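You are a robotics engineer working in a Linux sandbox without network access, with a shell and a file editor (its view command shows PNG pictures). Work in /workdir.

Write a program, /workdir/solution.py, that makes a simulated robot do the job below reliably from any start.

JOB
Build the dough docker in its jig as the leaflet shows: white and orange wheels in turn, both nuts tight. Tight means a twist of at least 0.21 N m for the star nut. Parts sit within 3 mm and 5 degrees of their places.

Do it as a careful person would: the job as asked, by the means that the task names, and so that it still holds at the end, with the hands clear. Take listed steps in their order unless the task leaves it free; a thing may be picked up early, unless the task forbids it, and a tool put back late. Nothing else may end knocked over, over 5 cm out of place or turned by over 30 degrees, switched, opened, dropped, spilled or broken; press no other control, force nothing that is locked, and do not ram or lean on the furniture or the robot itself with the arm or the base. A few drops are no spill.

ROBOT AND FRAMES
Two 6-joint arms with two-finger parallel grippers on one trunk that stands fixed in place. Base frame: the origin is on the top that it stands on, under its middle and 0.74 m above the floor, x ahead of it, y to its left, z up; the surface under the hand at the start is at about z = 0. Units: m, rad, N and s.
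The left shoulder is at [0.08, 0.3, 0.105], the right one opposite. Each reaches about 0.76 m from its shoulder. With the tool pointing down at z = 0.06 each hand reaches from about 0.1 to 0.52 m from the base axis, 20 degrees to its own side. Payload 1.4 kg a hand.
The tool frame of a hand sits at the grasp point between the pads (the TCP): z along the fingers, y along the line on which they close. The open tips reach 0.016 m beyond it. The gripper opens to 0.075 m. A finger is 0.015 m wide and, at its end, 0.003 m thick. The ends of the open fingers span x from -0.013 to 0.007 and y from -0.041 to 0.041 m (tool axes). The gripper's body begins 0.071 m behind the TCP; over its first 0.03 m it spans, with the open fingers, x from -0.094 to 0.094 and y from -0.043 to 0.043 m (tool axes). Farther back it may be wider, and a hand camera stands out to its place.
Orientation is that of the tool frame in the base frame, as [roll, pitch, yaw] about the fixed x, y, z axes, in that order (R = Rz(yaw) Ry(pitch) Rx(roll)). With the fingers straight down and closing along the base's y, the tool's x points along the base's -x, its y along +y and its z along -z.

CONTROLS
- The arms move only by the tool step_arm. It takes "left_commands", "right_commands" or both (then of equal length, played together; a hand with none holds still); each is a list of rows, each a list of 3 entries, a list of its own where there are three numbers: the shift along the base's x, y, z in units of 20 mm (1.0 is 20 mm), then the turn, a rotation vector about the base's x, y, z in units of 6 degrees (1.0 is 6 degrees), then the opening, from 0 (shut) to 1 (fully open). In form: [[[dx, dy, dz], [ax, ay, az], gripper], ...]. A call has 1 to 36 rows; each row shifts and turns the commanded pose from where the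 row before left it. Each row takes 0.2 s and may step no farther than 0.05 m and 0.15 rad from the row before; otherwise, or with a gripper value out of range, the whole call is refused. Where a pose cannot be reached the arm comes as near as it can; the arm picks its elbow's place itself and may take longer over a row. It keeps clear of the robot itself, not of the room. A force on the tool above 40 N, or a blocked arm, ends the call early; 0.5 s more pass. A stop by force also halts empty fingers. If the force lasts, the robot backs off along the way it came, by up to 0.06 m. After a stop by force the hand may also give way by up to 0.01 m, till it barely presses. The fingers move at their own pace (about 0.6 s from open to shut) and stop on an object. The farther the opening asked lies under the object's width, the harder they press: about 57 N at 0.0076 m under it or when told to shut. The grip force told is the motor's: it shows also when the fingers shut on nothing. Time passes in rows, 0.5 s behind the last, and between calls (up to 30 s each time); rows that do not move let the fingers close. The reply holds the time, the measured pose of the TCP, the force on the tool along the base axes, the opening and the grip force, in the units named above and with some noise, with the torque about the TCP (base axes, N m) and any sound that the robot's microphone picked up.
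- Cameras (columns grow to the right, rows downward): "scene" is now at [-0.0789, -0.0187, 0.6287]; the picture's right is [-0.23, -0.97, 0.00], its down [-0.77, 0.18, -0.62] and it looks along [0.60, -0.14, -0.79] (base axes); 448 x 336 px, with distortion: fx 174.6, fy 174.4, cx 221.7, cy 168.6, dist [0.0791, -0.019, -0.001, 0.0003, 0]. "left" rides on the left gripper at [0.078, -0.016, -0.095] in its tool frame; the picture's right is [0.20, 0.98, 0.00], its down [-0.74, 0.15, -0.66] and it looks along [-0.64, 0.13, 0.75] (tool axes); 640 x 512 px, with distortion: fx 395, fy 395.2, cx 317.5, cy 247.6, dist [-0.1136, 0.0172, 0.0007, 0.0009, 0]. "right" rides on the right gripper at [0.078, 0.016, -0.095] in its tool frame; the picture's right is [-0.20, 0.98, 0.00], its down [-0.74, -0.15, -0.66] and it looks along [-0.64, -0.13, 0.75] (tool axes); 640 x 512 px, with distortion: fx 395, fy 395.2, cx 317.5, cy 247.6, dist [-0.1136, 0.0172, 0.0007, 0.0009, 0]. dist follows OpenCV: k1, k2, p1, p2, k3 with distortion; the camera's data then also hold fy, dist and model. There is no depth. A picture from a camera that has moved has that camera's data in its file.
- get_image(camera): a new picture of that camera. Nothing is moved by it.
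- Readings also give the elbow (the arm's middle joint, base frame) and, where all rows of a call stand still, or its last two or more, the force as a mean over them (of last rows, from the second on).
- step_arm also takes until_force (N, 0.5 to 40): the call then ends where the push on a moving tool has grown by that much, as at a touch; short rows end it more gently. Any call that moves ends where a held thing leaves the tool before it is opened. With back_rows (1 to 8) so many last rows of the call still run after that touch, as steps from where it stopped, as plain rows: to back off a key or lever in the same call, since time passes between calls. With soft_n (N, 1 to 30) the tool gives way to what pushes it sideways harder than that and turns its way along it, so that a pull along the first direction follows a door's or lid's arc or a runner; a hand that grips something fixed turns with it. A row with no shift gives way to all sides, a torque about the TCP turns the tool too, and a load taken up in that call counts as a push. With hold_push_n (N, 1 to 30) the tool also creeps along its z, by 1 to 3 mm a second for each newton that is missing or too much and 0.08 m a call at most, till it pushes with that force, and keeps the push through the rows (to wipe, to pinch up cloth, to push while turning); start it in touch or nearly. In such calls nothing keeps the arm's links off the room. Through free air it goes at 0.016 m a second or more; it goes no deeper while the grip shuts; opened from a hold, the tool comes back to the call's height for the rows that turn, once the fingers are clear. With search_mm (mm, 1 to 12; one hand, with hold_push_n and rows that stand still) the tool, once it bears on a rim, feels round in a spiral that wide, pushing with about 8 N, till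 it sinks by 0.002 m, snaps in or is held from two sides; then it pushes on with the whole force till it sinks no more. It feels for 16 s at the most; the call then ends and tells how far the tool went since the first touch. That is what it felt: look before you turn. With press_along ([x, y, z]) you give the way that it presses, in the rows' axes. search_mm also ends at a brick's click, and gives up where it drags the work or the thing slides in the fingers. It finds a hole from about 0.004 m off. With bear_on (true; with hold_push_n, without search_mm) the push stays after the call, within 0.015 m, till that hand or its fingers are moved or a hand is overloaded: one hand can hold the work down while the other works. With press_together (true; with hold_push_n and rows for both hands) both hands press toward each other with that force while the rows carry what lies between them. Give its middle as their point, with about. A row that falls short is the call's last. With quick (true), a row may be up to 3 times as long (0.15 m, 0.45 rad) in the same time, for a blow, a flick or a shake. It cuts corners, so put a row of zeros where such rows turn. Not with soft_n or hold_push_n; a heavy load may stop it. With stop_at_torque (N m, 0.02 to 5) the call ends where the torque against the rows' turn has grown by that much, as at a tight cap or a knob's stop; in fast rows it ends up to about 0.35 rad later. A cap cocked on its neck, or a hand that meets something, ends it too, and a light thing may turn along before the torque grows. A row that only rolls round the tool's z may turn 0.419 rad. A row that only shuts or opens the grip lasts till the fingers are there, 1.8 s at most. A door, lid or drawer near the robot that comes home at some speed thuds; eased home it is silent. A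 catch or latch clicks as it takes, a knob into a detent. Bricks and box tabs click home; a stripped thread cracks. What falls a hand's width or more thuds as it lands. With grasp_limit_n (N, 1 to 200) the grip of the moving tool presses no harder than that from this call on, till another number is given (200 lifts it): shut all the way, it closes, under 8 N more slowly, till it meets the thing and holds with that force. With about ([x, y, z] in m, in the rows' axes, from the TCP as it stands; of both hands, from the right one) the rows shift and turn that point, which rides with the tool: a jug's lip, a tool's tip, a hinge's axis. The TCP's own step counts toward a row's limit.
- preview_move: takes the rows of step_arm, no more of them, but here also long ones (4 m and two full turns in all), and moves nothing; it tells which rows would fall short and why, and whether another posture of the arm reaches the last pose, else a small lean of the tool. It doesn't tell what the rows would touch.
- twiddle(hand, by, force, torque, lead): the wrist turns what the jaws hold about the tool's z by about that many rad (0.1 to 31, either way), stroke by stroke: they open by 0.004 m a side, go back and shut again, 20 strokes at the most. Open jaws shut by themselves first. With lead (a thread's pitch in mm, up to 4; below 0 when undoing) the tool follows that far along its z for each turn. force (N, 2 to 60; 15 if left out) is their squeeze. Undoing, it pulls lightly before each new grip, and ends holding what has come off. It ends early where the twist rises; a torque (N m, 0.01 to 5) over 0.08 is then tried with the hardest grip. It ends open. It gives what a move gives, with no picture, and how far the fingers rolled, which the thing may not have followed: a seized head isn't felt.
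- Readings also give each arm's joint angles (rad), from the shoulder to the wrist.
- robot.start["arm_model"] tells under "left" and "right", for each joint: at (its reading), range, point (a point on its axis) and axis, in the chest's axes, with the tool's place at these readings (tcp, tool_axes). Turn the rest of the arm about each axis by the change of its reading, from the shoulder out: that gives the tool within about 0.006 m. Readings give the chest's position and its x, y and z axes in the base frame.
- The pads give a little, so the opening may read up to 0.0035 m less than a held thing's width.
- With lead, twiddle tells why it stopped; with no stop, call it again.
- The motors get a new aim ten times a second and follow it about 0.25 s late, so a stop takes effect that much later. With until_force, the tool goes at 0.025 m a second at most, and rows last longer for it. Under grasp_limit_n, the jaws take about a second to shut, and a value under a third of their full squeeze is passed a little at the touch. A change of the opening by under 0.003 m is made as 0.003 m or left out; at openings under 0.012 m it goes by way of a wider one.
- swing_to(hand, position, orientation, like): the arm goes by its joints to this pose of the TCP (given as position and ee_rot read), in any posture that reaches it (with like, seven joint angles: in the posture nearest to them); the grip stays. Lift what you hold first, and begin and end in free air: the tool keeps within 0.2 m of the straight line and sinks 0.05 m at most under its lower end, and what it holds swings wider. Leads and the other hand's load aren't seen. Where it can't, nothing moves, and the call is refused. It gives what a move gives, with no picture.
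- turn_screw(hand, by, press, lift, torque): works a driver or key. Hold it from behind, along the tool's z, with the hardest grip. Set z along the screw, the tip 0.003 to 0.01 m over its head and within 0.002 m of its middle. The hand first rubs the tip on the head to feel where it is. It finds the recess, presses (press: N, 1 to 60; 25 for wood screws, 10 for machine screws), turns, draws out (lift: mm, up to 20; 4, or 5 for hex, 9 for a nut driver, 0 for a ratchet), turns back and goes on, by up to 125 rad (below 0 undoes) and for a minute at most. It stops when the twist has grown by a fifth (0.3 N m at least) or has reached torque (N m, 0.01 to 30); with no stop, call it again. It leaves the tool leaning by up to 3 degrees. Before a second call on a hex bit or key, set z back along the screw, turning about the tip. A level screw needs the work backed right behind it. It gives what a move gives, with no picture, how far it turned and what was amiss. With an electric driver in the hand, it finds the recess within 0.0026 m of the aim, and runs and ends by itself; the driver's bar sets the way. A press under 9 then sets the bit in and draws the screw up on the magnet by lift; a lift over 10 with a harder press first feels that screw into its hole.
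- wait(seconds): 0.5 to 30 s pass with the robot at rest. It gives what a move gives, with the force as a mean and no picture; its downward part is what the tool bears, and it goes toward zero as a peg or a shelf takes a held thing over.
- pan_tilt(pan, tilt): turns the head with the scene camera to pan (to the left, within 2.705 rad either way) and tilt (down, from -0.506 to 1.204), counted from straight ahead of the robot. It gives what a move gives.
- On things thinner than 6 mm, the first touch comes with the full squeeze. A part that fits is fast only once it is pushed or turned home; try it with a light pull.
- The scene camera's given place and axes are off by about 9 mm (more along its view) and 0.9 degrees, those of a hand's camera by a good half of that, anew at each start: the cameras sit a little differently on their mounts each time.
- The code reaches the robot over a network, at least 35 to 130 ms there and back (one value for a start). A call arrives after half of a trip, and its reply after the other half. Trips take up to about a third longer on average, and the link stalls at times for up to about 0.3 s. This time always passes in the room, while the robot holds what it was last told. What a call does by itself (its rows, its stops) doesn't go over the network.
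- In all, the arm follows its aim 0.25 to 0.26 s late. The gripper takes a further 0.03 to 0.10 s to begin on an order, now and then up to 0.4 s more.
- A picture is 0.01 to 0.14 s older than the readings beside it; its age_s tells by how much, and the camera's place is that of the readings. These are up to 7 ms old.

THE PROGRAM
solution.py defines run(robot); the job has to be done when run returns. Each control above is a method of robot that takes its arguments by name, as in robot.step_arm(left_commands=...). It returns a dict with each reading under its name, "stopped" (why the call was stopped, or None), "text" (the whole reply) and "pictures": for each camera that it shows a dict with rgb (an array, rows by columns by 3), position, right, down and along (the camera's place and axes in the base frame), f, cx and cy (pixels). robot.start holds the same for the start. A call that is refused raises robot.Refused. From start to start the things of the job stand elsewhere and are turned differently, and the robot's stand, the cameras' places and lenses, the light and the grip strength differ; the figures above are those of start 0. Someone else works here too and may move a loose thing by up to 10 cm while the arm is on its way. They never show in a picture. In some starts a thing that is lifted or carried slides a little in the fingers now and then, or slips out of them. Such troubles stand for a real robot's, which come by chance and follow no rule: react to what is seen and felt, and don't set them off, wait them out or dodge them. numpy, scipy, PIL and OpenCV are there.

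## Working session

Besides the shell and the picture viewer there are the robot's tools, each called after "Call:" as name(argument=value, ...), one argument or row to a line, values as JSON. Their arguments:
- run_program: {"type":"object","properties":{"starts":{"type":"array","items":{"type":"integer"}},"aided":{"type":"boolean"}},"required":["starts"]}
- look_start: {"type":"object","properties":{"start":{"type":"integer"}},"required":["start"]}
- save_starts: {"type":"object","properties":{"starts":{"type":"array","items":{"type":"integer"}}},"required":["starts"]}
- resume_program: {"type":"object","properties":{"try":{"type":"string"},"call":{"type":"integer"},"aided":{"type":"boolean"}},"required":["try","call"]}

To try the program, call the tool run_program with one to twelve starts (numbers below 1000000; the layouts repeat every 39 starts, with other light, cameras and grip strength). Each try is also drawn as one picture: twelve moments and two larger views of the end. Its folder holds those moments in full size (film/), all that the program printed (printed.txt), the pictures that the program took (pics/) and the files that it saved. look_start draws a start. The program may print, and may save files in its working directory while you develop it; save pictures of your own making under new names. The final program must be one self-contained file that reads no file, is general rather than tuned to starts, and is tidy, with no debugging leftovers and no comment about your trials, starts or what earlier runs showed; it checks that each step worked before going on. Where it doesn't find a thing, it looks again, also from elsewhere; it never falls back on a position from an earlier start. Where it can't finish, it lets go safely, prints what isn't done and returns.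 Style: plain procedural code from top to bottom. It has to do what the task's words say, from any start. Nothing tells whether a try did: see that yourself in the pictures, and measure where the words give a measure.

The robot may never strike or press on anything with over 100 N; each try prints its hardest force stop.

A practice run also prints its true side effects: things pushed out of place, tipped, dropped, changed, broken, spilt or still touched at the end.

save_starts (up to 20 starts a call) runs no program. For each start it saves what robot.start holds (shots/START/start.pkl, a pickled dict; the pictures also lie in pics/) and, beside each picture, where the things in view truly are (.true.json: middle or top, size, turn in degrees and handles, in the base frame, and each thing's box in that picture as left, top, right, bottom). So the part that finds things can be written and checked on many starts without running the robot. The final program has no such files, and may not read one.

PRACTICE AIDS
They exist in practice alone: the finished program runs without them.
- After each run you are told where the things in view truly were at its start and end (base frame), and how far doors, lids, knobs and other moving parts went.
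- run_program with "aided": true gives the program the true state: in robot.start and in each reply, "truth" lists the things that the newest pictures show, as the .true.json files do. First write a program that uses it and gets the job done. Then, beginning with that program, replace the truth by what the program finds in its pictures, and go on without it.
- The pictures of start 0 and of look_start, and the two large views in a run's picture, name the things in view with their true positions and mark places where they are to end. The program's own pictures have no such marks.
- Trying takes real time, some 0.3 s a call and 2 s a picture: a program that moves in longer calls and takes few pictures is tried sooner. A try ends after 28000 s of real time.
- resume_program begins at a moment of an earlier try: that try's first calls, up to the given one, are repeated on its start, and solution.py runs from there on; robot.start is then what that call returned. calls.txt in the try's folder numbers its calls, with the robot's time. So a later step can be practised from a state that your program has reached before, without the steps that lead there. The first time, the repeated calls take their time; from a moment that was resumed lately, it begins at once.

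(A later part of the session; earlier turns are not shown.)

```bash
cd /workdir && cat src/e_calib.py src/f_plan.py src/g_survey.py
```

```text
# ---------------------------------------------------------------- calibrating arms and cameras
# Every sighting of the jig, of a part on the table and of the fingers tells something about the
# arms' errors. All of them are solved together with the jig's place by least squares.

VIEWS = []
WORLD = {"jig": None, "things": [], "hands": [], "wall": np.full(200, 0.44), "bare": np.zeros((200, 80), bool)}
ERROR_SPREAD = np.array([[2 * DEG] * 6, np.array([0.1, 0.1, 0.1, 0.4, 0.4, 0.2]) * DEG, [0.05 * DEG] * 6,
                         [0.004] * 3 + [0.5 * DEG] * 3, [0.0005] * 3 + [0.4 * DEG, 0.8 * DEG, 0.01 * DEG]]).ravel()
VIEW_SPREAD = np.array([0.06, 0.04, 0.04, 0.06, 0.06, 0.06]) * DEG
FIT_FLOOR = {"jig": [0.2, 0.2, 0.3, 2, 2, 1], "table": [1e3, 1e3, 1, 15, 15, 1e3], "fingers": [0.2, 0.2, 0.2, 2, 2, 2]}


def add_sighting(view, fit, anchor):
    """Keeps a fit as a measurement in the camera's frame. The anchor tells what is known of the true pose."""
    covariance = np.linalg.inv(fit["information"] + np.eye(6))
    floor = np.diag((np.array(FIT_FLOOR[anchor]) / 1000) ** 2)
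    if anchor == "table":
        floor[2, 2] = (0.004 * np.linalg.norm(fit["pose"][:3, 3] - view["camera"][:3, 3])) ** 2
    view["sightings"].append({"anchor": anchor, "seen": inverse(view["camera"]) @ fit["pose"],
                              "offset": covariance @ fit["pull"],
                              "whiten": np.linalg.cholesky(np.linalg.inv(covariance + floor)).T})
    if not any(view is other for other in VIEWS):
        VIEWS.append(view)


def levelled(where, height=0.0):
    return pose([*where[:2, 3], height], turn(Z, np.arctan2(where[1, 0], where[0, 0])))


def effect(where, axes, pivots):
    """How turning about these axes moves a thing, as columns of six numbers in its own axes."""
    return np.c_[np.cross(axes, where[:3, 3] - pivots) @ where[:3, :3], axes @ where[:3, :3]].T


def effect_of_nudge(where, frame):
    return np.c_[np.r_[where[:3, :3].T @ frame[:3, :3], np.zeros((3, 3))], effect(where, frame[:3, :3].T, frame[:3, 3])]


def view_equations(view):
    """Whitened misfits of a view's sightings and their slopes: by its arm's 30 errors, then the jig's x, y, yaw."""
    hand = view["hand"]
    place_view(view)
    _, places, axes = chain(hand, backward(hand, view["tool"]))
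    camera, torque = view["camera"], gravity_torque(hand, view["motors"])
    misfits, slopes = [], []
    for sighting in view["sightings"]:
        anchor, seen = sighting["anchor"], camera @ sighting["seen"]
        true = {"jig": WORLD["jig"], "table": levelled(seen), "fingers": view["tool"]}[anchor]
        by_joint = effect(seen, axes, places) * (anchor != "fingers")
        slope = np.c_[by_joint, by_joint * torque, by_joint * view["slack"], effect_of_nudge(seen, camera),
                      effect_of_nudge(seen, pose(BASE[hand])) * (anchor != "fingers"), -np.eye(6)[:, [0, 1, 5]] * (anchor == "jig")]
        misfit = sighting["whiten"] @ (difference(seen, true) - sighting["offset"])
        slope = sighting["whiten"] @ slope
        wobble = slope[:, :6] * VIEW_SPREAD
        surprise = misfit @ np.linalg.solve(np.eye(6) + wobble @ wobble.T, misfit)
        sighting["surprise"] = surprise
        misfits.append((misfit, surprise))
        slopes.append(slope)
    return misfits, slopes


def calibrate(rounds=2, tolerance=25.0):
    for _ in range(rounds):
        errors = np.r_[ERRORS["left"].ravel(), ERRORS["right"].ravel(), 0, 0, 0]
        stiffness = np.r_[ERROR_SPREAD, ERROR_SPREAD, 1, 1, 1] ** -2.0
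        normal, pull = np.diag(stiffness), -stiffness * errors
        for view in filter(lambda view: view["sightings"], VIEWS):
            misfits, slopes = view_equations(view)
            trust = [1 / np.sqrt(1 + surprise / tolerance) for _, surprise in misfits]
            misfit = np.concatenate([m * t for (m, _), t in zip(misfits, trust)])
            slope = np.vstack([s * t for s, t in zip(slopes, trust)])
            wobble = slope[:, :6] * VIEW_SPREAD
            weighted = np.linalg.solve(np.eye(len(slope)) + wobble @ wobble.T, slope).T
            columns = np.r_[np.arange(30) + 30 * HANDS.index(view["hand"]), 60:63]
            normal[np.ix_(columns, columns)] += weighted @ slope
            pull[columns] += weighted @ misfit
        step = np.linalg.solve(normal, pull)
        for i, hand in enumerate(HANDS):
            ERRORS[hand] += step[30 * i:30 * i + 30].reshape(5, 6)
        if WORLD["jig"] is not None:
            WORLD["jig"] = nudged(WORLD["jig"], np.r_[step[60:62], 0, 0, 0, step[62]])
    WORLD["normal"] = normal
    for view in VIEWS:
        place_view(view)


# ---------------------------------------------------------------- keeping clear of things

LOW_THINGS = 0.055  # whatever else lies about near the parts is lower than this
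WRIST_SKIN = thinned(shape(box((-94, 10), (-50, 50), (-100, -59)), lathe((30, -190), (30, -100), sides=12) - 44 * X)["skin"],
                     0.011)
CAMERA_SKIN = thinned(shape(box((72, 104), (0, 32), (-122, -88)),
                            np.vstack([box([-15], (-4, 4), (-132, -124)), box([80], (12, 20), (-112, -104))]))["skin"], 0.011)
FINGER_SKIN = np.vstack([thinned(FINGERS[1]["skin"], 0.009), FINGERS[1]["skin"][FINGERS[1]["skin"][:, 2] > 0]])


def aimed(point, azimuth, tilt, pad=(0, 0, 0)):
    """Tool poses that bring a point of the pads to a point, pointing down and by `tilt` toward the azimuth."""
    return pose(point, turn(Z, azimuth) @ turn(Y, np.pi - tilt)) @ pose(-np.asarray(pad, float))


def raised(t, height):
    return pose(np.multiply.outer(height, Z)) @ t


def heading(t):
    return np.arctan2(t[..., 1, 0], t[..., 0, 0])


def placed_things(but=()):
    """Shapes and poses of the jig and of all known things that no hand holds."""
    skipped = list(but) + [arm["held"] for arm in ARM.values()]
    things = [(SHAPES[thing["kind"]], thing["pose"]) for thing in WORLD["things"]
              if not any(thing is other for other in skipped)]
    return things + [(SHAPES["jig"], WORLD["jig"])] * (WORLD["jig"] is not None and "jig" not in skipped)


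def room_at(points, obstacles, far=0.04):
    """Distance of points to the nearest obstacle, up to `far`."""
    flat = points.reshape(-1, 3)
    room = np.full(len(flat), far)
    low, high = flat.min(0), flat.max(0)
    for model, where in obstacles:
        middle = apply(where, model["middle"])
        if np.linalg.norm(middle - np.clip(middle, low, high)) < np.linalg.norm(model["half"]) + far:
            local = apply(inverse(where), flat)
            outside = np.linalg.norm(np.maximum(np.abs(local - model["middle"]) - model["half"], 0), axis=1)
            near = np.flatnonzero(outside < room)
            room[near] = np.minimum(room[near], np.maximum(distance_to(model, local[near]), outside[near] - 1e-9))
    return room.reshape(points.shape[:-1])


def rod_distance(points, a, b):
    a, along = a[..., None, :], (b - a)[..., None, :]
    share = np.clip(((points - a) * along).sum(-1) / (along * along).sum(-1), 0, 1)
    return np.linalg.norm(points - a - share[..., None] * along, axis=-1)


def cell_of(points):
    """Row and column in the maps of the table, which have cells of a centimetre."""
    return np.clip((points[..., 1] * 100 + 100).astype(int), 0, 199), np.clip((points[..., 0] * 100).astype(int), 0, 79)


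def clearance(hand, q, width, but=(), load=None, floor=-1.0):
    """The room to spare at each row of joint angles, for the hand and for a load given by points in the tool frame.

    Fingers and load are to stay above `floor`.
    """
    tools, places, _ = chain(hand, q)
    fingers = np.vstack([(FINGER_SKIN + width / 2 * Y) * [1, side, 1] for side in (-1, 1)])
    bulk = np.vstack([WRIST_SKIN, CAMERA_SKIN * [1, -1 if hand == "left" else 1, 1]])
    own = np.vstack([bulk, fingers] + ([] if load is None else [load]))
    points = apply(tools, own)
    cells, heights = cell_of(points), points[..., 2]
    ground = np.where(np.arange(len(own)) < len(bulk), np.where(WORLD["bare"][cells], 0.008, LOW_THINGS), floor)
    before_leaflets = WORLD["wall"][cells[0]] + 0.25 * heights - points[..., 0] - 0.005
    from_things = room_at(points, placed_things(but)) - np.clip(0.1 * (0.005 - own[:, 2]), 0, 0.004)
    other = HANDS[1 - HANDS.index(hand)]
    other_tool, other_places, _ = chain(other, joints(other))
    rods = [(BASE[hand], BASE[hand] + 0.1 * Z, 0.05), (places[:, 1], places[:, 2], 0.045), (0 * Z, [-0.06, 0, 0.65], 0.06),
            (other_places[0], other_places[2], 0.08), (other_places[2], other_places[3], 0.08),
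            (other_places[3], other_tool[:3, 3], 0.13)]
    from_robot = [rod_distance(points[:, ::2], a, b).min(1) - radius for a, b, radius in rods]
    return np.min([room.min(1) for room in (heights - ground, before_leaflets, from_things)] + from_robot, axis=0)


def load_of(hand):
    """Points on the thing that a hand holds, in the tool frame."""
    thing = ARM[hand]["held"]
    return None if thing is None else apply(thing["in hand"], thinned(SHAPES[thing["kind"]]["skin"], 0.006))


def route(hand, start, goal, margin=0.015):
    """Stops in joint space that lead from one posture to another, over the things; None if there are none."""
    def room(q):
        return clearance(hand, q, ARM[hand]["width"], load=load_of(hand), floor=LOW_THINGS - margin)

    def is_free(a, b):
        key = tuple(np.r_[a, b])
        if key not in known:
            q = np.linspace(a, b, int(np.abs(b - a).max() / 0.04) + 2)
            gaps = [np.linalg.norm(forward(hand, q)[:, :3, 3] - forward(hand, end)[:3, 3], axis=1) for end in (start, goal)]
            needed = np.minimum(np.min([end_room - 0.002 + 0.15 * gap for end_room, gap in zip(ends, gaps)], axis=0), margin)
            known[key] = (room(q) > needed).all()
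        return known[key]

    known, ends, lifts = {}, room(np.array([start, goal])), (0, 0.12, 0.25, 0.45, 0.7, 1.0)
    for first, last, unfold in sorted(((a, b, c) for a in lifts for b in lifts for c in (0, 0.4, 0.8)), key=sum):
        up, down = start - first * np.eye(6)[1], goal - last * np.eye(6)[1]
        stops = np.maximum([start, up] + [(up + down) / 2 - unfold * np.eye(6)[2]] * (unfold > 0) + [down, goal], LOW + 0.03)
        if is_free(*stops[:2]) and is_free(*stops[-2:]) and all(map(is_free, stops[1:-2], stops[2:-1])):
            return stops
    return None


def travel(robot, hand, goal):
    """Takes the arm through free air to these joint angles."""
    stops = route(hand, joints(hand), goal) if joint_margin(hand, goal) > 0 else None
    if stops is None:
        return False
    legs = [joint_line(hand, a, b) for a, b in zip(stops, stops[1:]) if np.abs(b - a).max() > 1e-6]
    return not legs or follow(robot, hand, np.vstack(legs + [goal]))


# ---------------------------------------------------------------- finding the jig and the parts

MIRROR = {"left": np.ones(6), "right": np.array([-1, 1, 1, 1, -1, -1])}
PARKED = np.array([0.6, -0.5, 0.1, 1.3, 0, 0])
SWEEP = ([(q1, -0.2, 0, 1.42, 0.45, 1.57) for q1 in (0.9, 0.45, 0, -0.45, -0.9, -1.35)] + [(-1.35, -0.2, 0, 1.42, 0.85, 1.57)]
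         + [(q1, 0.25, -0.55, 1.42, -0.45, -1.57) for q1 in (-0.6, -0.15, 0.3, 0.75, 1.2)])
IN_RACK = [{"kind": "bolt", "colour": None, "slot": pose([x, 0, 0.008])} for x in (-0.06, -0.015)] + [
    {"kind": "handle", "colour": "blue", "slot": pose([0.04, 0, 0.024])}]


def look(robot, hand):
    view = make_view(hand, robot.get_image(camera=hand)["pictures"][hand])
    ARM[hand]["motors"] = view["motors"]
    return view


def in_the_way(view, but=()):
    """All that may hide something in a view."""
    held = ARM[view["hand"]]["held"]
    riding = gripper(view["width"])
    if held is not None and not any(held is thing for thing in but):
        riding.append((SHAPES[held["kind"]], held["in hand"]))
    return [(model, view["tool"] @ place) for model, place in riding] + placed_things(but)


def table_around(view, fit):
    """The share of bare table in a ring round a thing."""
    model = SHAPES[fit["kind"]]
    ring = lathe((1, 0), sides=40) * (1.15 * model["half"] + 0.006) + model["middle"] * [1, 1, 0]
    ring = ring[unhidden(view, model, fit["pose"], ring, in_the_way(view))]
    u, v = to_pixels(view, apply(fit["pose"], ring)).round().astype(int).T
    return (colour_map(view, "table") + colour_map(view, "wood"))[v, u].sum() / (len(ring) + 1)


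def things_in(view, spread, kinds=KINDS):
    """Fits of the things that stand on the table in a view, apart from those known already."""
    return [fit for kind, colour in kinds for fit in detect(view, kind, colour, spread, in_the_way(view))
            if table_around(view, fit) > 0.5]


def agreed(fits, within=0.015):
    """The best fit of each thing that was seen, the best attested first."""
    groups = []
    for fit in sorted(fits, key=lambda fit: -fit["score"] * fit["count"] ** 0.25):
        near = [group for group in groups if group[0]["colour"] == fit["colour"]
                and np.linalg.norm(group[0]["pose"][:2, 3] - fit["pose"][:2, 3]) < within]
        near[0].append(fit) if near else groups.append([fit])
    return [group[0] for group in sorted(groups, key=lambda group: -sum(fit["score"] - 0.45 for fit in group))]


def sweep(robot, hand, shift=0.0):
    """Pictures of the table on one side, from high above."""
    views = []
    for q in SWEEP:
        follow(robot, hand, joint_line(hand, joints(hand), MIRROR[hand] * (q + shift * np.eye(6)[0])))
        views.append(look(robot, hand))
    return views


def calibrate_on_table(views):
    """A first calibration: the parts lie level on the table, and the jig is the same in all views."""
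    for stage, spread in enumerate((standing(0.02, 0.05), standing(0.006, 0.02))):
        for view in views:
            place_view(view)
            view["sightings"].clear()
            for fit in things_in(view, spread):
                add_sighting(view, fit, "table")
        if stage:
            jigs = [(view, fit) for view in views
                    for fit in detect(view, "jig", "brown", spread, in_the_way(view, ["jig"]))]
            if jigs and WORLD["jig"] is None:
                WORLD["jig"] = levelled(agreed([fit for _, fit in jigs], 0.04)[0]["pose"])
            for view, fit in jigs:
                if np.linalg.norm(fit["pose"][:2, 3] - WORLD["jig"][:2, 3]) < 0.04:
                    add_sighting(view, fit, "jig")
        calibrate(2, 1e4)
        calibrate(4)


def map_table(views):
    """Maps where the table is bare but for the job's things, and at which x it ends at a leaflet."""
    x, y = np.meshgrid(np.arange(80) / 100 + 0.005, np.arange(200) / 100 - 0.995)
    cells = np.c_[x.ravel(), y.ravel(), 0 * x.ravel()]
    bare = room_at(cells, placed_things()) < 0.025
    for view in views:
        pixels = to_pixels(view, cells)
        seen = in_picture(pixels)
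        u, v = pixels[seen].round().astype(int).T
        bare[seen] |= cv2.medianBlur(colour_map(view, "table"), 5)[v, u] > 0
    bare = cv2.erode(cv2.medianBlur(bare.reshape(x.shape).astype(np.uint8), 3), np.ones((3, 3)))
    _, patches, stats, _ = cv2.connectedComponentsWithStats(bare, connectivity=4)
    WORLD["bare"] = (bare > 0) & (stats[patches, 4] > 150)
    WORLD["wall"] = np.clip((x * WORLD["bare"]).max(1) + 0.005, 0.44, 0.72)


def loose(kind, colour):
    return [thing for thing in WORLD["things"] if (thing["kind"], thing["colour"]) == (kind, colour) and "seat" not in thing]


def seated(kind):
    return [thing for thing in WORLD["things"] if thing["kind"] == kind and "seat" in thing]


def list_things(views):
    """Lists the loose things anew, from pictures of the table. True if no part is missing."""
    things = WORLD["things"]
    things[:] = [thing for thing in things if "seat" in thing]
    spread = standing(0.003, 0.01)
    racks = agreed([fit for view in views for fit in things_in(view, spread, [("rack", "wood")])], 0.04)
    for rack in racks[:1]:
        where = levelled(rack["pose"])
        things.append({"kind": "rack", "colour": "wood", "pose": where})
        things += [dict(slot, pose=where @ slot["slot"]) for slot in IN_RACK]
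    found = agreed([fit for view in views for fit in things_in(view, spread)])
    for (kind, colour), count in zip(KINDS, (3, 2, 2, 2)):
        count -= sum(thing["colour"] == colour for thing in seated(kind))
        things += [{"kind": kind, "colour": colour, "pose": levelled(fit["pose"])}
                   for fit in found if fit["colour"] == colour][:count]
    return len(things) == 13


def postures_seeing(hand, points, nearest, farthest, margin, count=20000):
    """Postures with room to spare from which the hand's camera sees all these points beside the fingers."""
    random, middle = np.random.default_rng(0), points.mean(0)
    azimuth, tilt, roll = random.uniform([-np.pi, 0, -0.6], [np.pi, 1.1, 0.6], (count, 3)).T
    cameras = pose(middle, turn(Z, azimuth) @ turn(X, np.pi + tilt) @ turn(Z, roll))
    rays = np.c_[random.uniform([-0.45, -0.45], [0.45, -0.05], (count, 2)), np.ones(count)]
    rays *= (random.uniform(nearest, farthest, count) / np.linalg.norm(rays, axis=1))[:, None]
    cameras = cameras @ pose(-rays)
    q = backward(hand, cameras @ inverse(mount(hand)))
    local = apply(inverse(cameras), points)
    slopes = local[..., :2] / local[..., 2:]
    q = q[(joint_margin(hand, q) > 0.1) & ((slopes > [-0.8, -0.6]) & (slopes < [0.8, 0.15])).all((1, 2))][:250]
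    return q[clearance(hand, q, 0.075, load=load_of(hand), floor=LOW_THINGS) > margin] if len(q) else q


def sight_jig(view, radius=0.006):
    fit = fit_near(view, "jig", "brown", WORLD["jig"], radius, [0], standing(0.3 * radius, radius), in_the_way(view, ["jig"]))
    if fit:
        add_sighting(view, fit, "jig")
        calibrate(2)
    return fit


def calibrate_on_jig(robot, hand):
    """Looks at the jig from postures as unlike as can be, from afar at first."""
    corners = apply(WORLD["jig"], box((-0.085, 0.085), (-0.036, 0.036), [0.018]))
    taken = [joints(hand)]
    for count, nearest, farthest, margin, radius in ((3, 0.23, 0.36, 0.03, 0.025), (7, 0.16, 0.3, 0.02, 0.012)):
        options = postures_seeing(hand, corners, nearest, farthest, margin)
        for _ in range(count * (len(options) > 0)):
            taken.append(options[np.linalg.norm((options[:, None] - taken) * [1, 1, 1, 1, 1, 0.5], axis=2).min(1).argmax()])
            if travel(robot, hand, taken[-1]):
                sight_jig(look(robot, hand), radius)


def park(robot, hand):
    return travel(robot, hand, MIRROR[hand] * PARKED)


def look_around(robot, shift):
    """Finds all loose things anew. While one is missing, it looks from other places too."""
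    views = []
    for shift in (shift, shift + 0.22):
        for hand in WORLD["hands"]:
            if all([park(robot, other) for other in WORLD["hands"]]):
                set_grip(robot, hand, 0)
                views += sweep(robot, hand, shift)
        if list_things(views):
            break
    if views:
        map_table(views)


def survey(robot):
    """Calibrates the arms that can reach the jig and finds the things."""
    take_readings(robot.start)
    for hand in HANDS:
        reset_command(robot, hand)
        follow(robot, hand, joint_line(hand, joints(hand), joints(hand) - [0, 0.5, 0, 0, 0, 0]))
        set_grip(robot, hand, 0)
        follow(robot, hand, joint_line(hand, joints(hand), MIRROR[hand] * PARKED))
    views = []
    for hand in HANDS:
        if WORLD["jig"] is not None and np.linalg.norm(WORLD["jig"][:3, 3] - BASE[hand]) > 0.6:
            continue
        own = sweep(robot, hand)
        views += own
        WORLD["things"].clear()
        calibrate_on_table(own)
        list_things(views)
        map_table(views)
        WORLD["hands"].append(hand)
        if WORLD["jig"] is not None:
            set_grip(robot, hand, 0.075)
            calibrate_on_jig(robot, hand)
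        park(robot, hand)
    for view in views:
        place_view(view)
    complete = list_things(views)
    map_table(views)
    if not complete:
        look_around(robot, -0.11)
```

```bash
cd /workdir && cat src/h_grip.py src/i_take.py
```

```text
# ---------------------------------------------------------------- choosing how to hold a part

TIP = np.array([0.0003, 0, 0.0155])  # the middle of the fingertips' ends, which are 11 mm wide
JIG_TOP, BOLT_TOP = 0.018, 0.16
# width: between the pads; turns: how many turned poses look alike; azimuths, tilts: of the hand, in degrees;
# spots: x and z on the part of the fingertips' lowest corner. The first tilts and spots are liked best.
GRIPS = {
    "bolt": dict(width=0.008, turns=4, azimuths=range(0, 360, 15), tilts=(16, 10, 20), spots=[(0, 0.086)]),
    "side arm": dict(width=0.0237, turns=2, azimuths=(0, 180), tilts=(24, 18, 30, 12, 36),
                     spots=[(0, 0.001), (-0.025, 0.001), (0.025, 0.001)]),
    "wheel": dict(width=0.03, turns=10, azimuths=range(0, 360, 36), tilts=(22, 28, 16, 34), spots=[(0, 0.0135)]),
    "handle": dict(width=0.0176, turns=1, azimuths=range(0, 360, 15), tilts=(35, 30, 40, 45, 50),
                   spots=[(0, 0.08), (0, 0.07), (0, 0.09)]),
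    "nut": dict(width=0.03, turns=6, azimuths=range(30, 360, 60), tilts=(22, 16, 28, 34), spots=[(0, 0.004)]),
}
# What goes where, in the leaflet's order: kind, colour, x and z in the jig's frame.
STEPS = ([("bolt", None, x, 0.01) for x in POCKETS[::-1]] + [("side arm", "blue", np.mean(POCKETS), 0.018)]
         + [("wheel", ("white", "orange")[i % 2], POCKETS[0], 0.026 + 0.022 * i) for i in range(5)]
         + [("handle", "blue", POCKETS[1], 0.026), ("side arm", "blue", np.mean(POCKETS), 0.138)]
         + [("nut", "black", x, 0.146) for x in POCKETS[::-1]])


def seat_of(step):
    return WORLD["jig"] @ pose([step[2], 0, step[3]])


def spun(t, angle):
    """A pose turned about its own z."""
    return t @ pose(rotation=turn(Z, angle))


def azimuth_of(tool):
    """The level direction, square to the closing of the jaws, that leads away from the hand's camera."""
    return np.arctan2(-tool[..., 0, 1], tool[..., 1, 1])


def holds_of(azimuths, tilts, spots, skews=(0,), **_):
    """Tool poses in the frame of a part that they hold, azimuth by azimuth, and how little each is liked."""
    a, t, s, k = np.indices((len(azimuths), len(tilts), len(spots), len(skews))).reshape(4, -1)
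    tilt, skew, (x, z) = np.take(tilts, t) * DEG, np.take(skews, k) * DEG, np.take(spots, s, axis=0).T
    pad = 0.003 * np.clip(tilt / (15 * DEG), -1, 1)
    point = np.c_[x, 0 * x, z + (0.0055 - np.abs(pad)) * np.abs(np.sin(tilt))]
    holds = spun(np.eye(4), np.take(azimuths, a) * DEG) @ aimed(point, skew, tilt, TIP + np.outer(pad, X))
    return holds, 0.2 * t + 0.5 * (s > 0) + np.abs(skew) / (10 * DEG)


def opening(kind, hold=np.eye(4)):
    """How wide the jaws open to take a part."""
    return GRIPS[kind]["width"] + 0.012 + 0.045 * abs(hold[0, 1]) * (kind == "side arm")


def hover_height(thing, tool):
    """How far over its grip the hand waits before it takes a thing, and lifts the thing afterwards."""
    top = max(apply(thing["pose"], SHAPES[thing["kind"]]["skin"])[:, 2].max(), 0.022)
    return top + 0.016 - apply(tool, TIP)[..., 2]


def entry_height(kind, seat):
    """How far over its seat a part is about to meet its pocket or its bolts."""
    return (JIG_TOP if kind == "bolt" else BOLT_TOP) - seat[2, 3]


def columns(hand, tools, heights, width, but):
    """Joint margins and room to spare for tool poses (rows) that are raised by several heights (columns)."""
    q = backward(hand, raised(tools[:, None], heights))
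    margin = joint_margin(hand, q)
    room = np.full(margin.shape, -1.0)
    able = margin.min(1) > 0.04
    if able.any():
        room[able] = clearance(hand, q[able].reshape(-1, 6), width, but).reshape(able.sum(), -1)
    return margin, room


def strain(margin, room):
    """A cost that grows as the joints near their stops and as the room runs out."""
    cost = (0.12 / np.maximum(margin, 0.01)) ** 2 + (0.008 / np.maximum(room + 0.002, 1e-4)) ** 2
    return np.where((margin > 0.04) & (room > 0), cost, np.inf)


def picking_cost(hand, thing, tools):
    heights = np.outer(hover_height(thing, tools), [0, 0.5, 1])
    margin, room = columns(hand, tools, heights, opening(thing["kind"]), [thing])
    return strain(margin.min(1), room.min(1))


def placing_cost(hand, thing, seat, tools):
    """The cost of tool poses that seat a part, and how far above its seat each has to let go of it."""
    kind = thing["kind"]
    top = entry_height(kind, seat) + 0.012
    heights = np.linspace(0, top, int(top / 0.005) + 2)
    margin, room = columns(hand, tools, heights[None], opening(kind), [thing])
    room = np.minimum.accumulate(room[:, ::-1], axis=1)[:, ::-1]
    may_drop = heights < (0.085 if kind in ("wheel", "side arm") else 0.001)
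    cost = np.where(may_drop, strain(margin.min(1)[:, None], room) + (heights / 0.04) ** 2, np.inf)
    return cost.min(1), heights[cost.argmin(1)]


def choose_grip(thing, seat, attempt=0):
    """The cost, the hand and its pose on a part with which the part is best taken and seated.

    Later attempts come to other choices among the good ones.
    """
    grip, options = GRIPS[thing["kind"]], [(np.inf, None, None)]
    holds, dislike = holds_of(**grip)
    dislike = dislike + 2 * attempt * np.random.default_rng(attempt).random(len(holds))
    for hand in WORLD["hands"]:
        cost = picking_cost(hand, thing, thing["pose"] @ holds) + dislike
        if np.isfinite(cost).any():
            cost += np.tile(placing_cost(hand, thing, seat, seat @ holds)[0].reshape(grip["turns"], -1).min(0), grip["turns"])
            options.append((cost.min(), hand, holds[cost.argmin()]))
    return min(options, key=lambda option: option[0])


def choose_turn(hand, seat):
    """The seat turned as suits the way the part is held, and the height at which to let go; None if nothing suits."""
    thing = ARM[hand]["held"]
    turns = GRIPS[thing["kind"]]["turns"]
    seats = spun(seat, np.arange(turns) * 2 * np.pi / turns)
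    cost, drop = placing_cost(hand, thing, seat, seats @ inverse(thing["in hand"]))
    return (seats[cost.argmin()], drop[cost.argmin()]) if np.isfinite(cost.min()) else None


def choose_any_grip(thing):
    """Like choose_grip, for a flat part that is only to be moved on the table."""
    grip = dict(GRIPS[thing["kind"]], tilts=(10, 0, 20, -8, 28, -16, 35, -24, 42))
    if thing["kind"] == "side arm":
        grip["skews"] = (0, -15, 15, -30, 30, -45, 45)
    holds, dislike = holds_of(**grip)
    costs = [picking_cost(hand, thing, thing["pose"] @ holds) + dislike for hand in WORLD["hands"]]
    which, best = np.unravel_index(np.argmin(costs), np.shape(costs))
    return costs[which][best], WORLD["hands"][which], holds[best]


def cost_beside_stack(thing):
    """The cost of taking a part when the docker stands in the jig."""
    things = WORLD["things"]
    WORLD["things"] = things + [{"kind": step[0], "pose": seat_of(step)} for step in STEPS[:-1]]
    holds, dislike = holds_of(**GRIPS[thing["kind"]])
    cost = min((picking_cost(hand, thing, thing["pose"] @ holds) + dislike).min() for hand in WORLD["hands"])
    WORLD["things"] = things
    return cost


def choose_spot(hand, thing, hold):
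    """A free spot on the table where a part held like this can be put down and then be taken well."""
    x, y = np.meshgrid(np.arange(0.1, 0.44, 0.02), np.arange(-0.6, 0.7, 0.02))
    spots = np.c_[x.ravel(), y.ravel(), 0 * x.ravel()]
    gaps = room_at(spots, placed_things([thing]), 0.1)
    free = (gaps > 0.05) & (cv2.erode(WORLD["bare"].astype(np.uint8), np.ones((11, 11)))[cell_of(spots)] > 0)
    ahead, place = spots - BASE[hand], thing["pose"]
    cost = np.abs(np.linalg.norm(ahead, axis=1) - 0.27) - 2 * gaps + 0.2 * np.linalg.norm(spots - place[:3, 3], axis=1)
    best = (np.inf, None)
    for i in np.flatnonzero(free)[cost[free].argsort()][:60:3]:
        thing["pose"] = pose(spots[i], turn(Z, np.arctan2(ahead[i, 1], ahead[i, 0]) - azimuth_of(hold)))
        total = picking_cost(hand, thing, (thing["pose"] @ hold)[None])[0]
        total += cost_beside_stack(thing) if np.isfinite(total) else 0
        best = min(best, (total, thing["pose"]), key=lambda option: option[0])
        if total < 8:
            break
    thing["pose"] = place
    return best[1]


# ---------------------------------------------------------------- taking parts

def fit_thread(view, bolt, radius):
    """A standing bolt's pose, from the bright thread at its tip."""
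    model, blockers = SHAPES["thread"], in_the_way(view, [bolt])
    where = search(view, model, bolt["pose"], radius, [0], None, blockers)
    spread = np.diag([0.0004, 0.0004, 0.0007, radius / 0.15, radius / 0.15, 0.001])
    fit = None if where is None else refine(view, model, where, bolt["pose"], spread, blockers, 2.5)
    return fit if fit and fit["score"] > 0.5 else None


def locate(view, thing, radius=0.012):
    """Finds a loose thing anew, near its known place."""
    kind = thing["kind"]
    if kind == "bolt":
        fit = fit_thread(view, thing, radius)
    else:
        fit = fit_near(view, kind, thing["colour"], thing["pose"], radius, np.arange(-12, 13, 4) * DEG,
                       standing(0.0015, 0.02 if kind == "handle" else 0.008), in_the_way(view, [thing]))
    print("located", kind, fit and (round(float(fit["score"]), 2), mm(thing["pose"], fit["pose"])))  # DEV
    if fit:
        thing["pose"] = fit["pose"]
    return fit is not None


def upright(thing, height):
    """A thing's pose, set level without moving the point at this height on its axis."""
    point = apply(thing["pose"], height * Z)
    return pose(point - height * Z, turn(Z, heading(thing["pose"])))


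def holding(hand):
    """Whether the jaws still have their part."""
    arm = ARM[hand]
    if arm["held"] is not None and arm["width"] < 0.5 * GRIPS[arm["held"]["kind"]]["width"]:
        print("The", arm["held"]["kind"], "has slipped out of the fingers.")
        arm["held"] = None
    return arm["held"] is not None


def held_pose(hand):
    return tool_pose(hand) @ ARM[hand]["held"]["in hand"]


def carrying(hand, where):
    """The tool pose that has the held part at this pose."""
    return where @ inverse(ARM[hand]["held"]["in hand"])


def locate_in_hand(view):
    """Finds how the held part lies between the fingers, where it may have slid or swung."""
    if not holding(view["hand"]):
        return False
    thing = ARM[view["hand"]]["held"]
    model, blockers, expected = SHAPES[thing["kind"]], in_the_way(view, [thing]), view["tool"] @ thing["in hand"]
    pads = inverse(thing["in hand"]) @ pose(TIP)
    fits = []
    for doubt, swing, sink in [(1, 0, 0)] + [(3, swing, sink) for swing in (0, -6, 6, -12, 12) for sink in (0, 0.003, 0.006)]:
        spread = effect_of_nudge(np.eye(4), pads) * [0.002 * doubt, 0.0005, 0.002 * doubt, 0.012, 0.05 * doubt, 0.012]
        start = raised(expected @ pads @ pose(rotation=turn(Y, swing * DEG)) @ inverse(pads), -sink)
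        if doubt > 1:
            start = search(view, model, start, 0.008, np.arange(-8, 9, 4) * DEG, thing["colour"], blockers)
        fit = None if start is None else refine(view, model, start, expected, np.c_[spread, 0.1 * np.eye(6)[5]], blockers, 5)
        fits.append((fit["score"] + 0.04 * (doubt == 1), fit["pose"]) if fit else (0, None))
        if fits[0][0] > 0.8:
            break
    score, where = max(fits, key=lambda fit: fit[0])
    print("in hand %.2f %.2f" % (fits[0][0], score), where is not None and mm(expected, where))  # DEV
    if score > 0.4:
        thing["in hand"] = inverse(view["tool"]) @ where
    return score > 0.4


def use_only(robot, hand):
    """Gets the other arm out of the way."""
    return all(park(robot, other) for other in WORLD["hands"] if other != hand)


def lift_height(thing):
    """How far a thing goes straight up or down at its place on the table or in the rack."""
    return {"bolt": 0.03, "handle": 0.06}.get(thing["kind"], 0.025)


def take(robot, hand, thing, hold):
    """Picks a thing up with the hand at this pose on it. False if it is not there or does not come along."""
    kind, arm, height = thing["kind"], ARM[hand], apply(hold, TIP)[2]
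    if not use_only(robot, hand):
        return False
    set_grip(robot, hand, opening(kind, hold))
    goal = upright(thing, height) @ hold
    for _ in range(3):
        expected, hover = goal, hover_height(thing, goal)
        if not travel(robot, hand, backward(hand, raised(goal, hover))) or not locate(look(robot, hand), thing):
            return False
        goal = upright(thing, height) @ hold
        if np.linalg.norm(goal[:3, 3] - expected[:3, 3]) < 0.005:
            break
    there = slide(robot, hand, raised(goal, hover - 0.004), free=True) and slide(robot, hand, raised(goal, 0.002), free=True)
    if there:
        settle(robot, hand, goal, TIP, (1.2, 1.2, 0.7), 4)
    print("at grip", mm(goal, tool_pose(hand)))  # DEV
    if not there or abs(set_grip(robot, hand, 0) + 0.001 - GRIPS[kind]["width"]) > 0.004:
        set_grip(robot, hand, opening(kind, hold))
        lift(robot, hand, hover)
        return False
    thing["in hand"] = inverse(tool_pose(hand)) @ thing["pose"]
    thing["in hand"][1, 3] -= apply(thing["in hand"], height * Z)[1]
    arm["held"] = thing
    lift(robot, hand, lift_height(thing))
    IN_RACK[:] = [slot for slot in IN_RACK if slot["slot"] is not thing.get("slot")]
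    return locate_in_hand(look(robot, hand))


def let_go(robot, hand, where, top=0.0):
    """Opens the jaws and lifts them over the part, which is then at this pose, and over the height `top`."""
    thing = ARM[hand]["held"]
    set_grip(robot, hand, opening(thing["kind"], inverse(thing["in hand"])))
    ARM[hand]["held"], thing["pose"] = None, where
    tool = tool_pose(hand)
    lift(robot, hand, max(hover_height(thing, tool), top + 0.016 - apply(tool, TIP)[2]))


def put_down(robot, hand, where):
    """Sets the held part on the table or back in the rack."""
    thing = ARM[hand]["held"]
    if travel(robot, hand, backward(hand, carrying(hand, raised(where, lift_height(thing))))) and holding(hand):
        slide(robot, hand, carrying(hand, raised(where, -0.001)), 0.004)
        let_go(robot, hand, where)
        if "slot" in thing:
            IN_RACK.append({key: thing[key] for key in ("kind", "colour", "slot")})
        return True
    return False


def move_aside(robot, thing):
    """Moves a flat part that lies awkwardly to a spot where it can be taken well."""
    cost, hand, hold = choose_any_grip(thing)
    spot = choose_spot(hand, thing, hold) if np.isfinite(cost) else None
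    print("move aside", thing["kind"], thing["pose"][:2, 3], cost, hand, spot is not None and spot[:2, 3])  # DEV
    return spot is not None and take(robot, hand, thing, hold) and put_down(robot, hand, spot)
```

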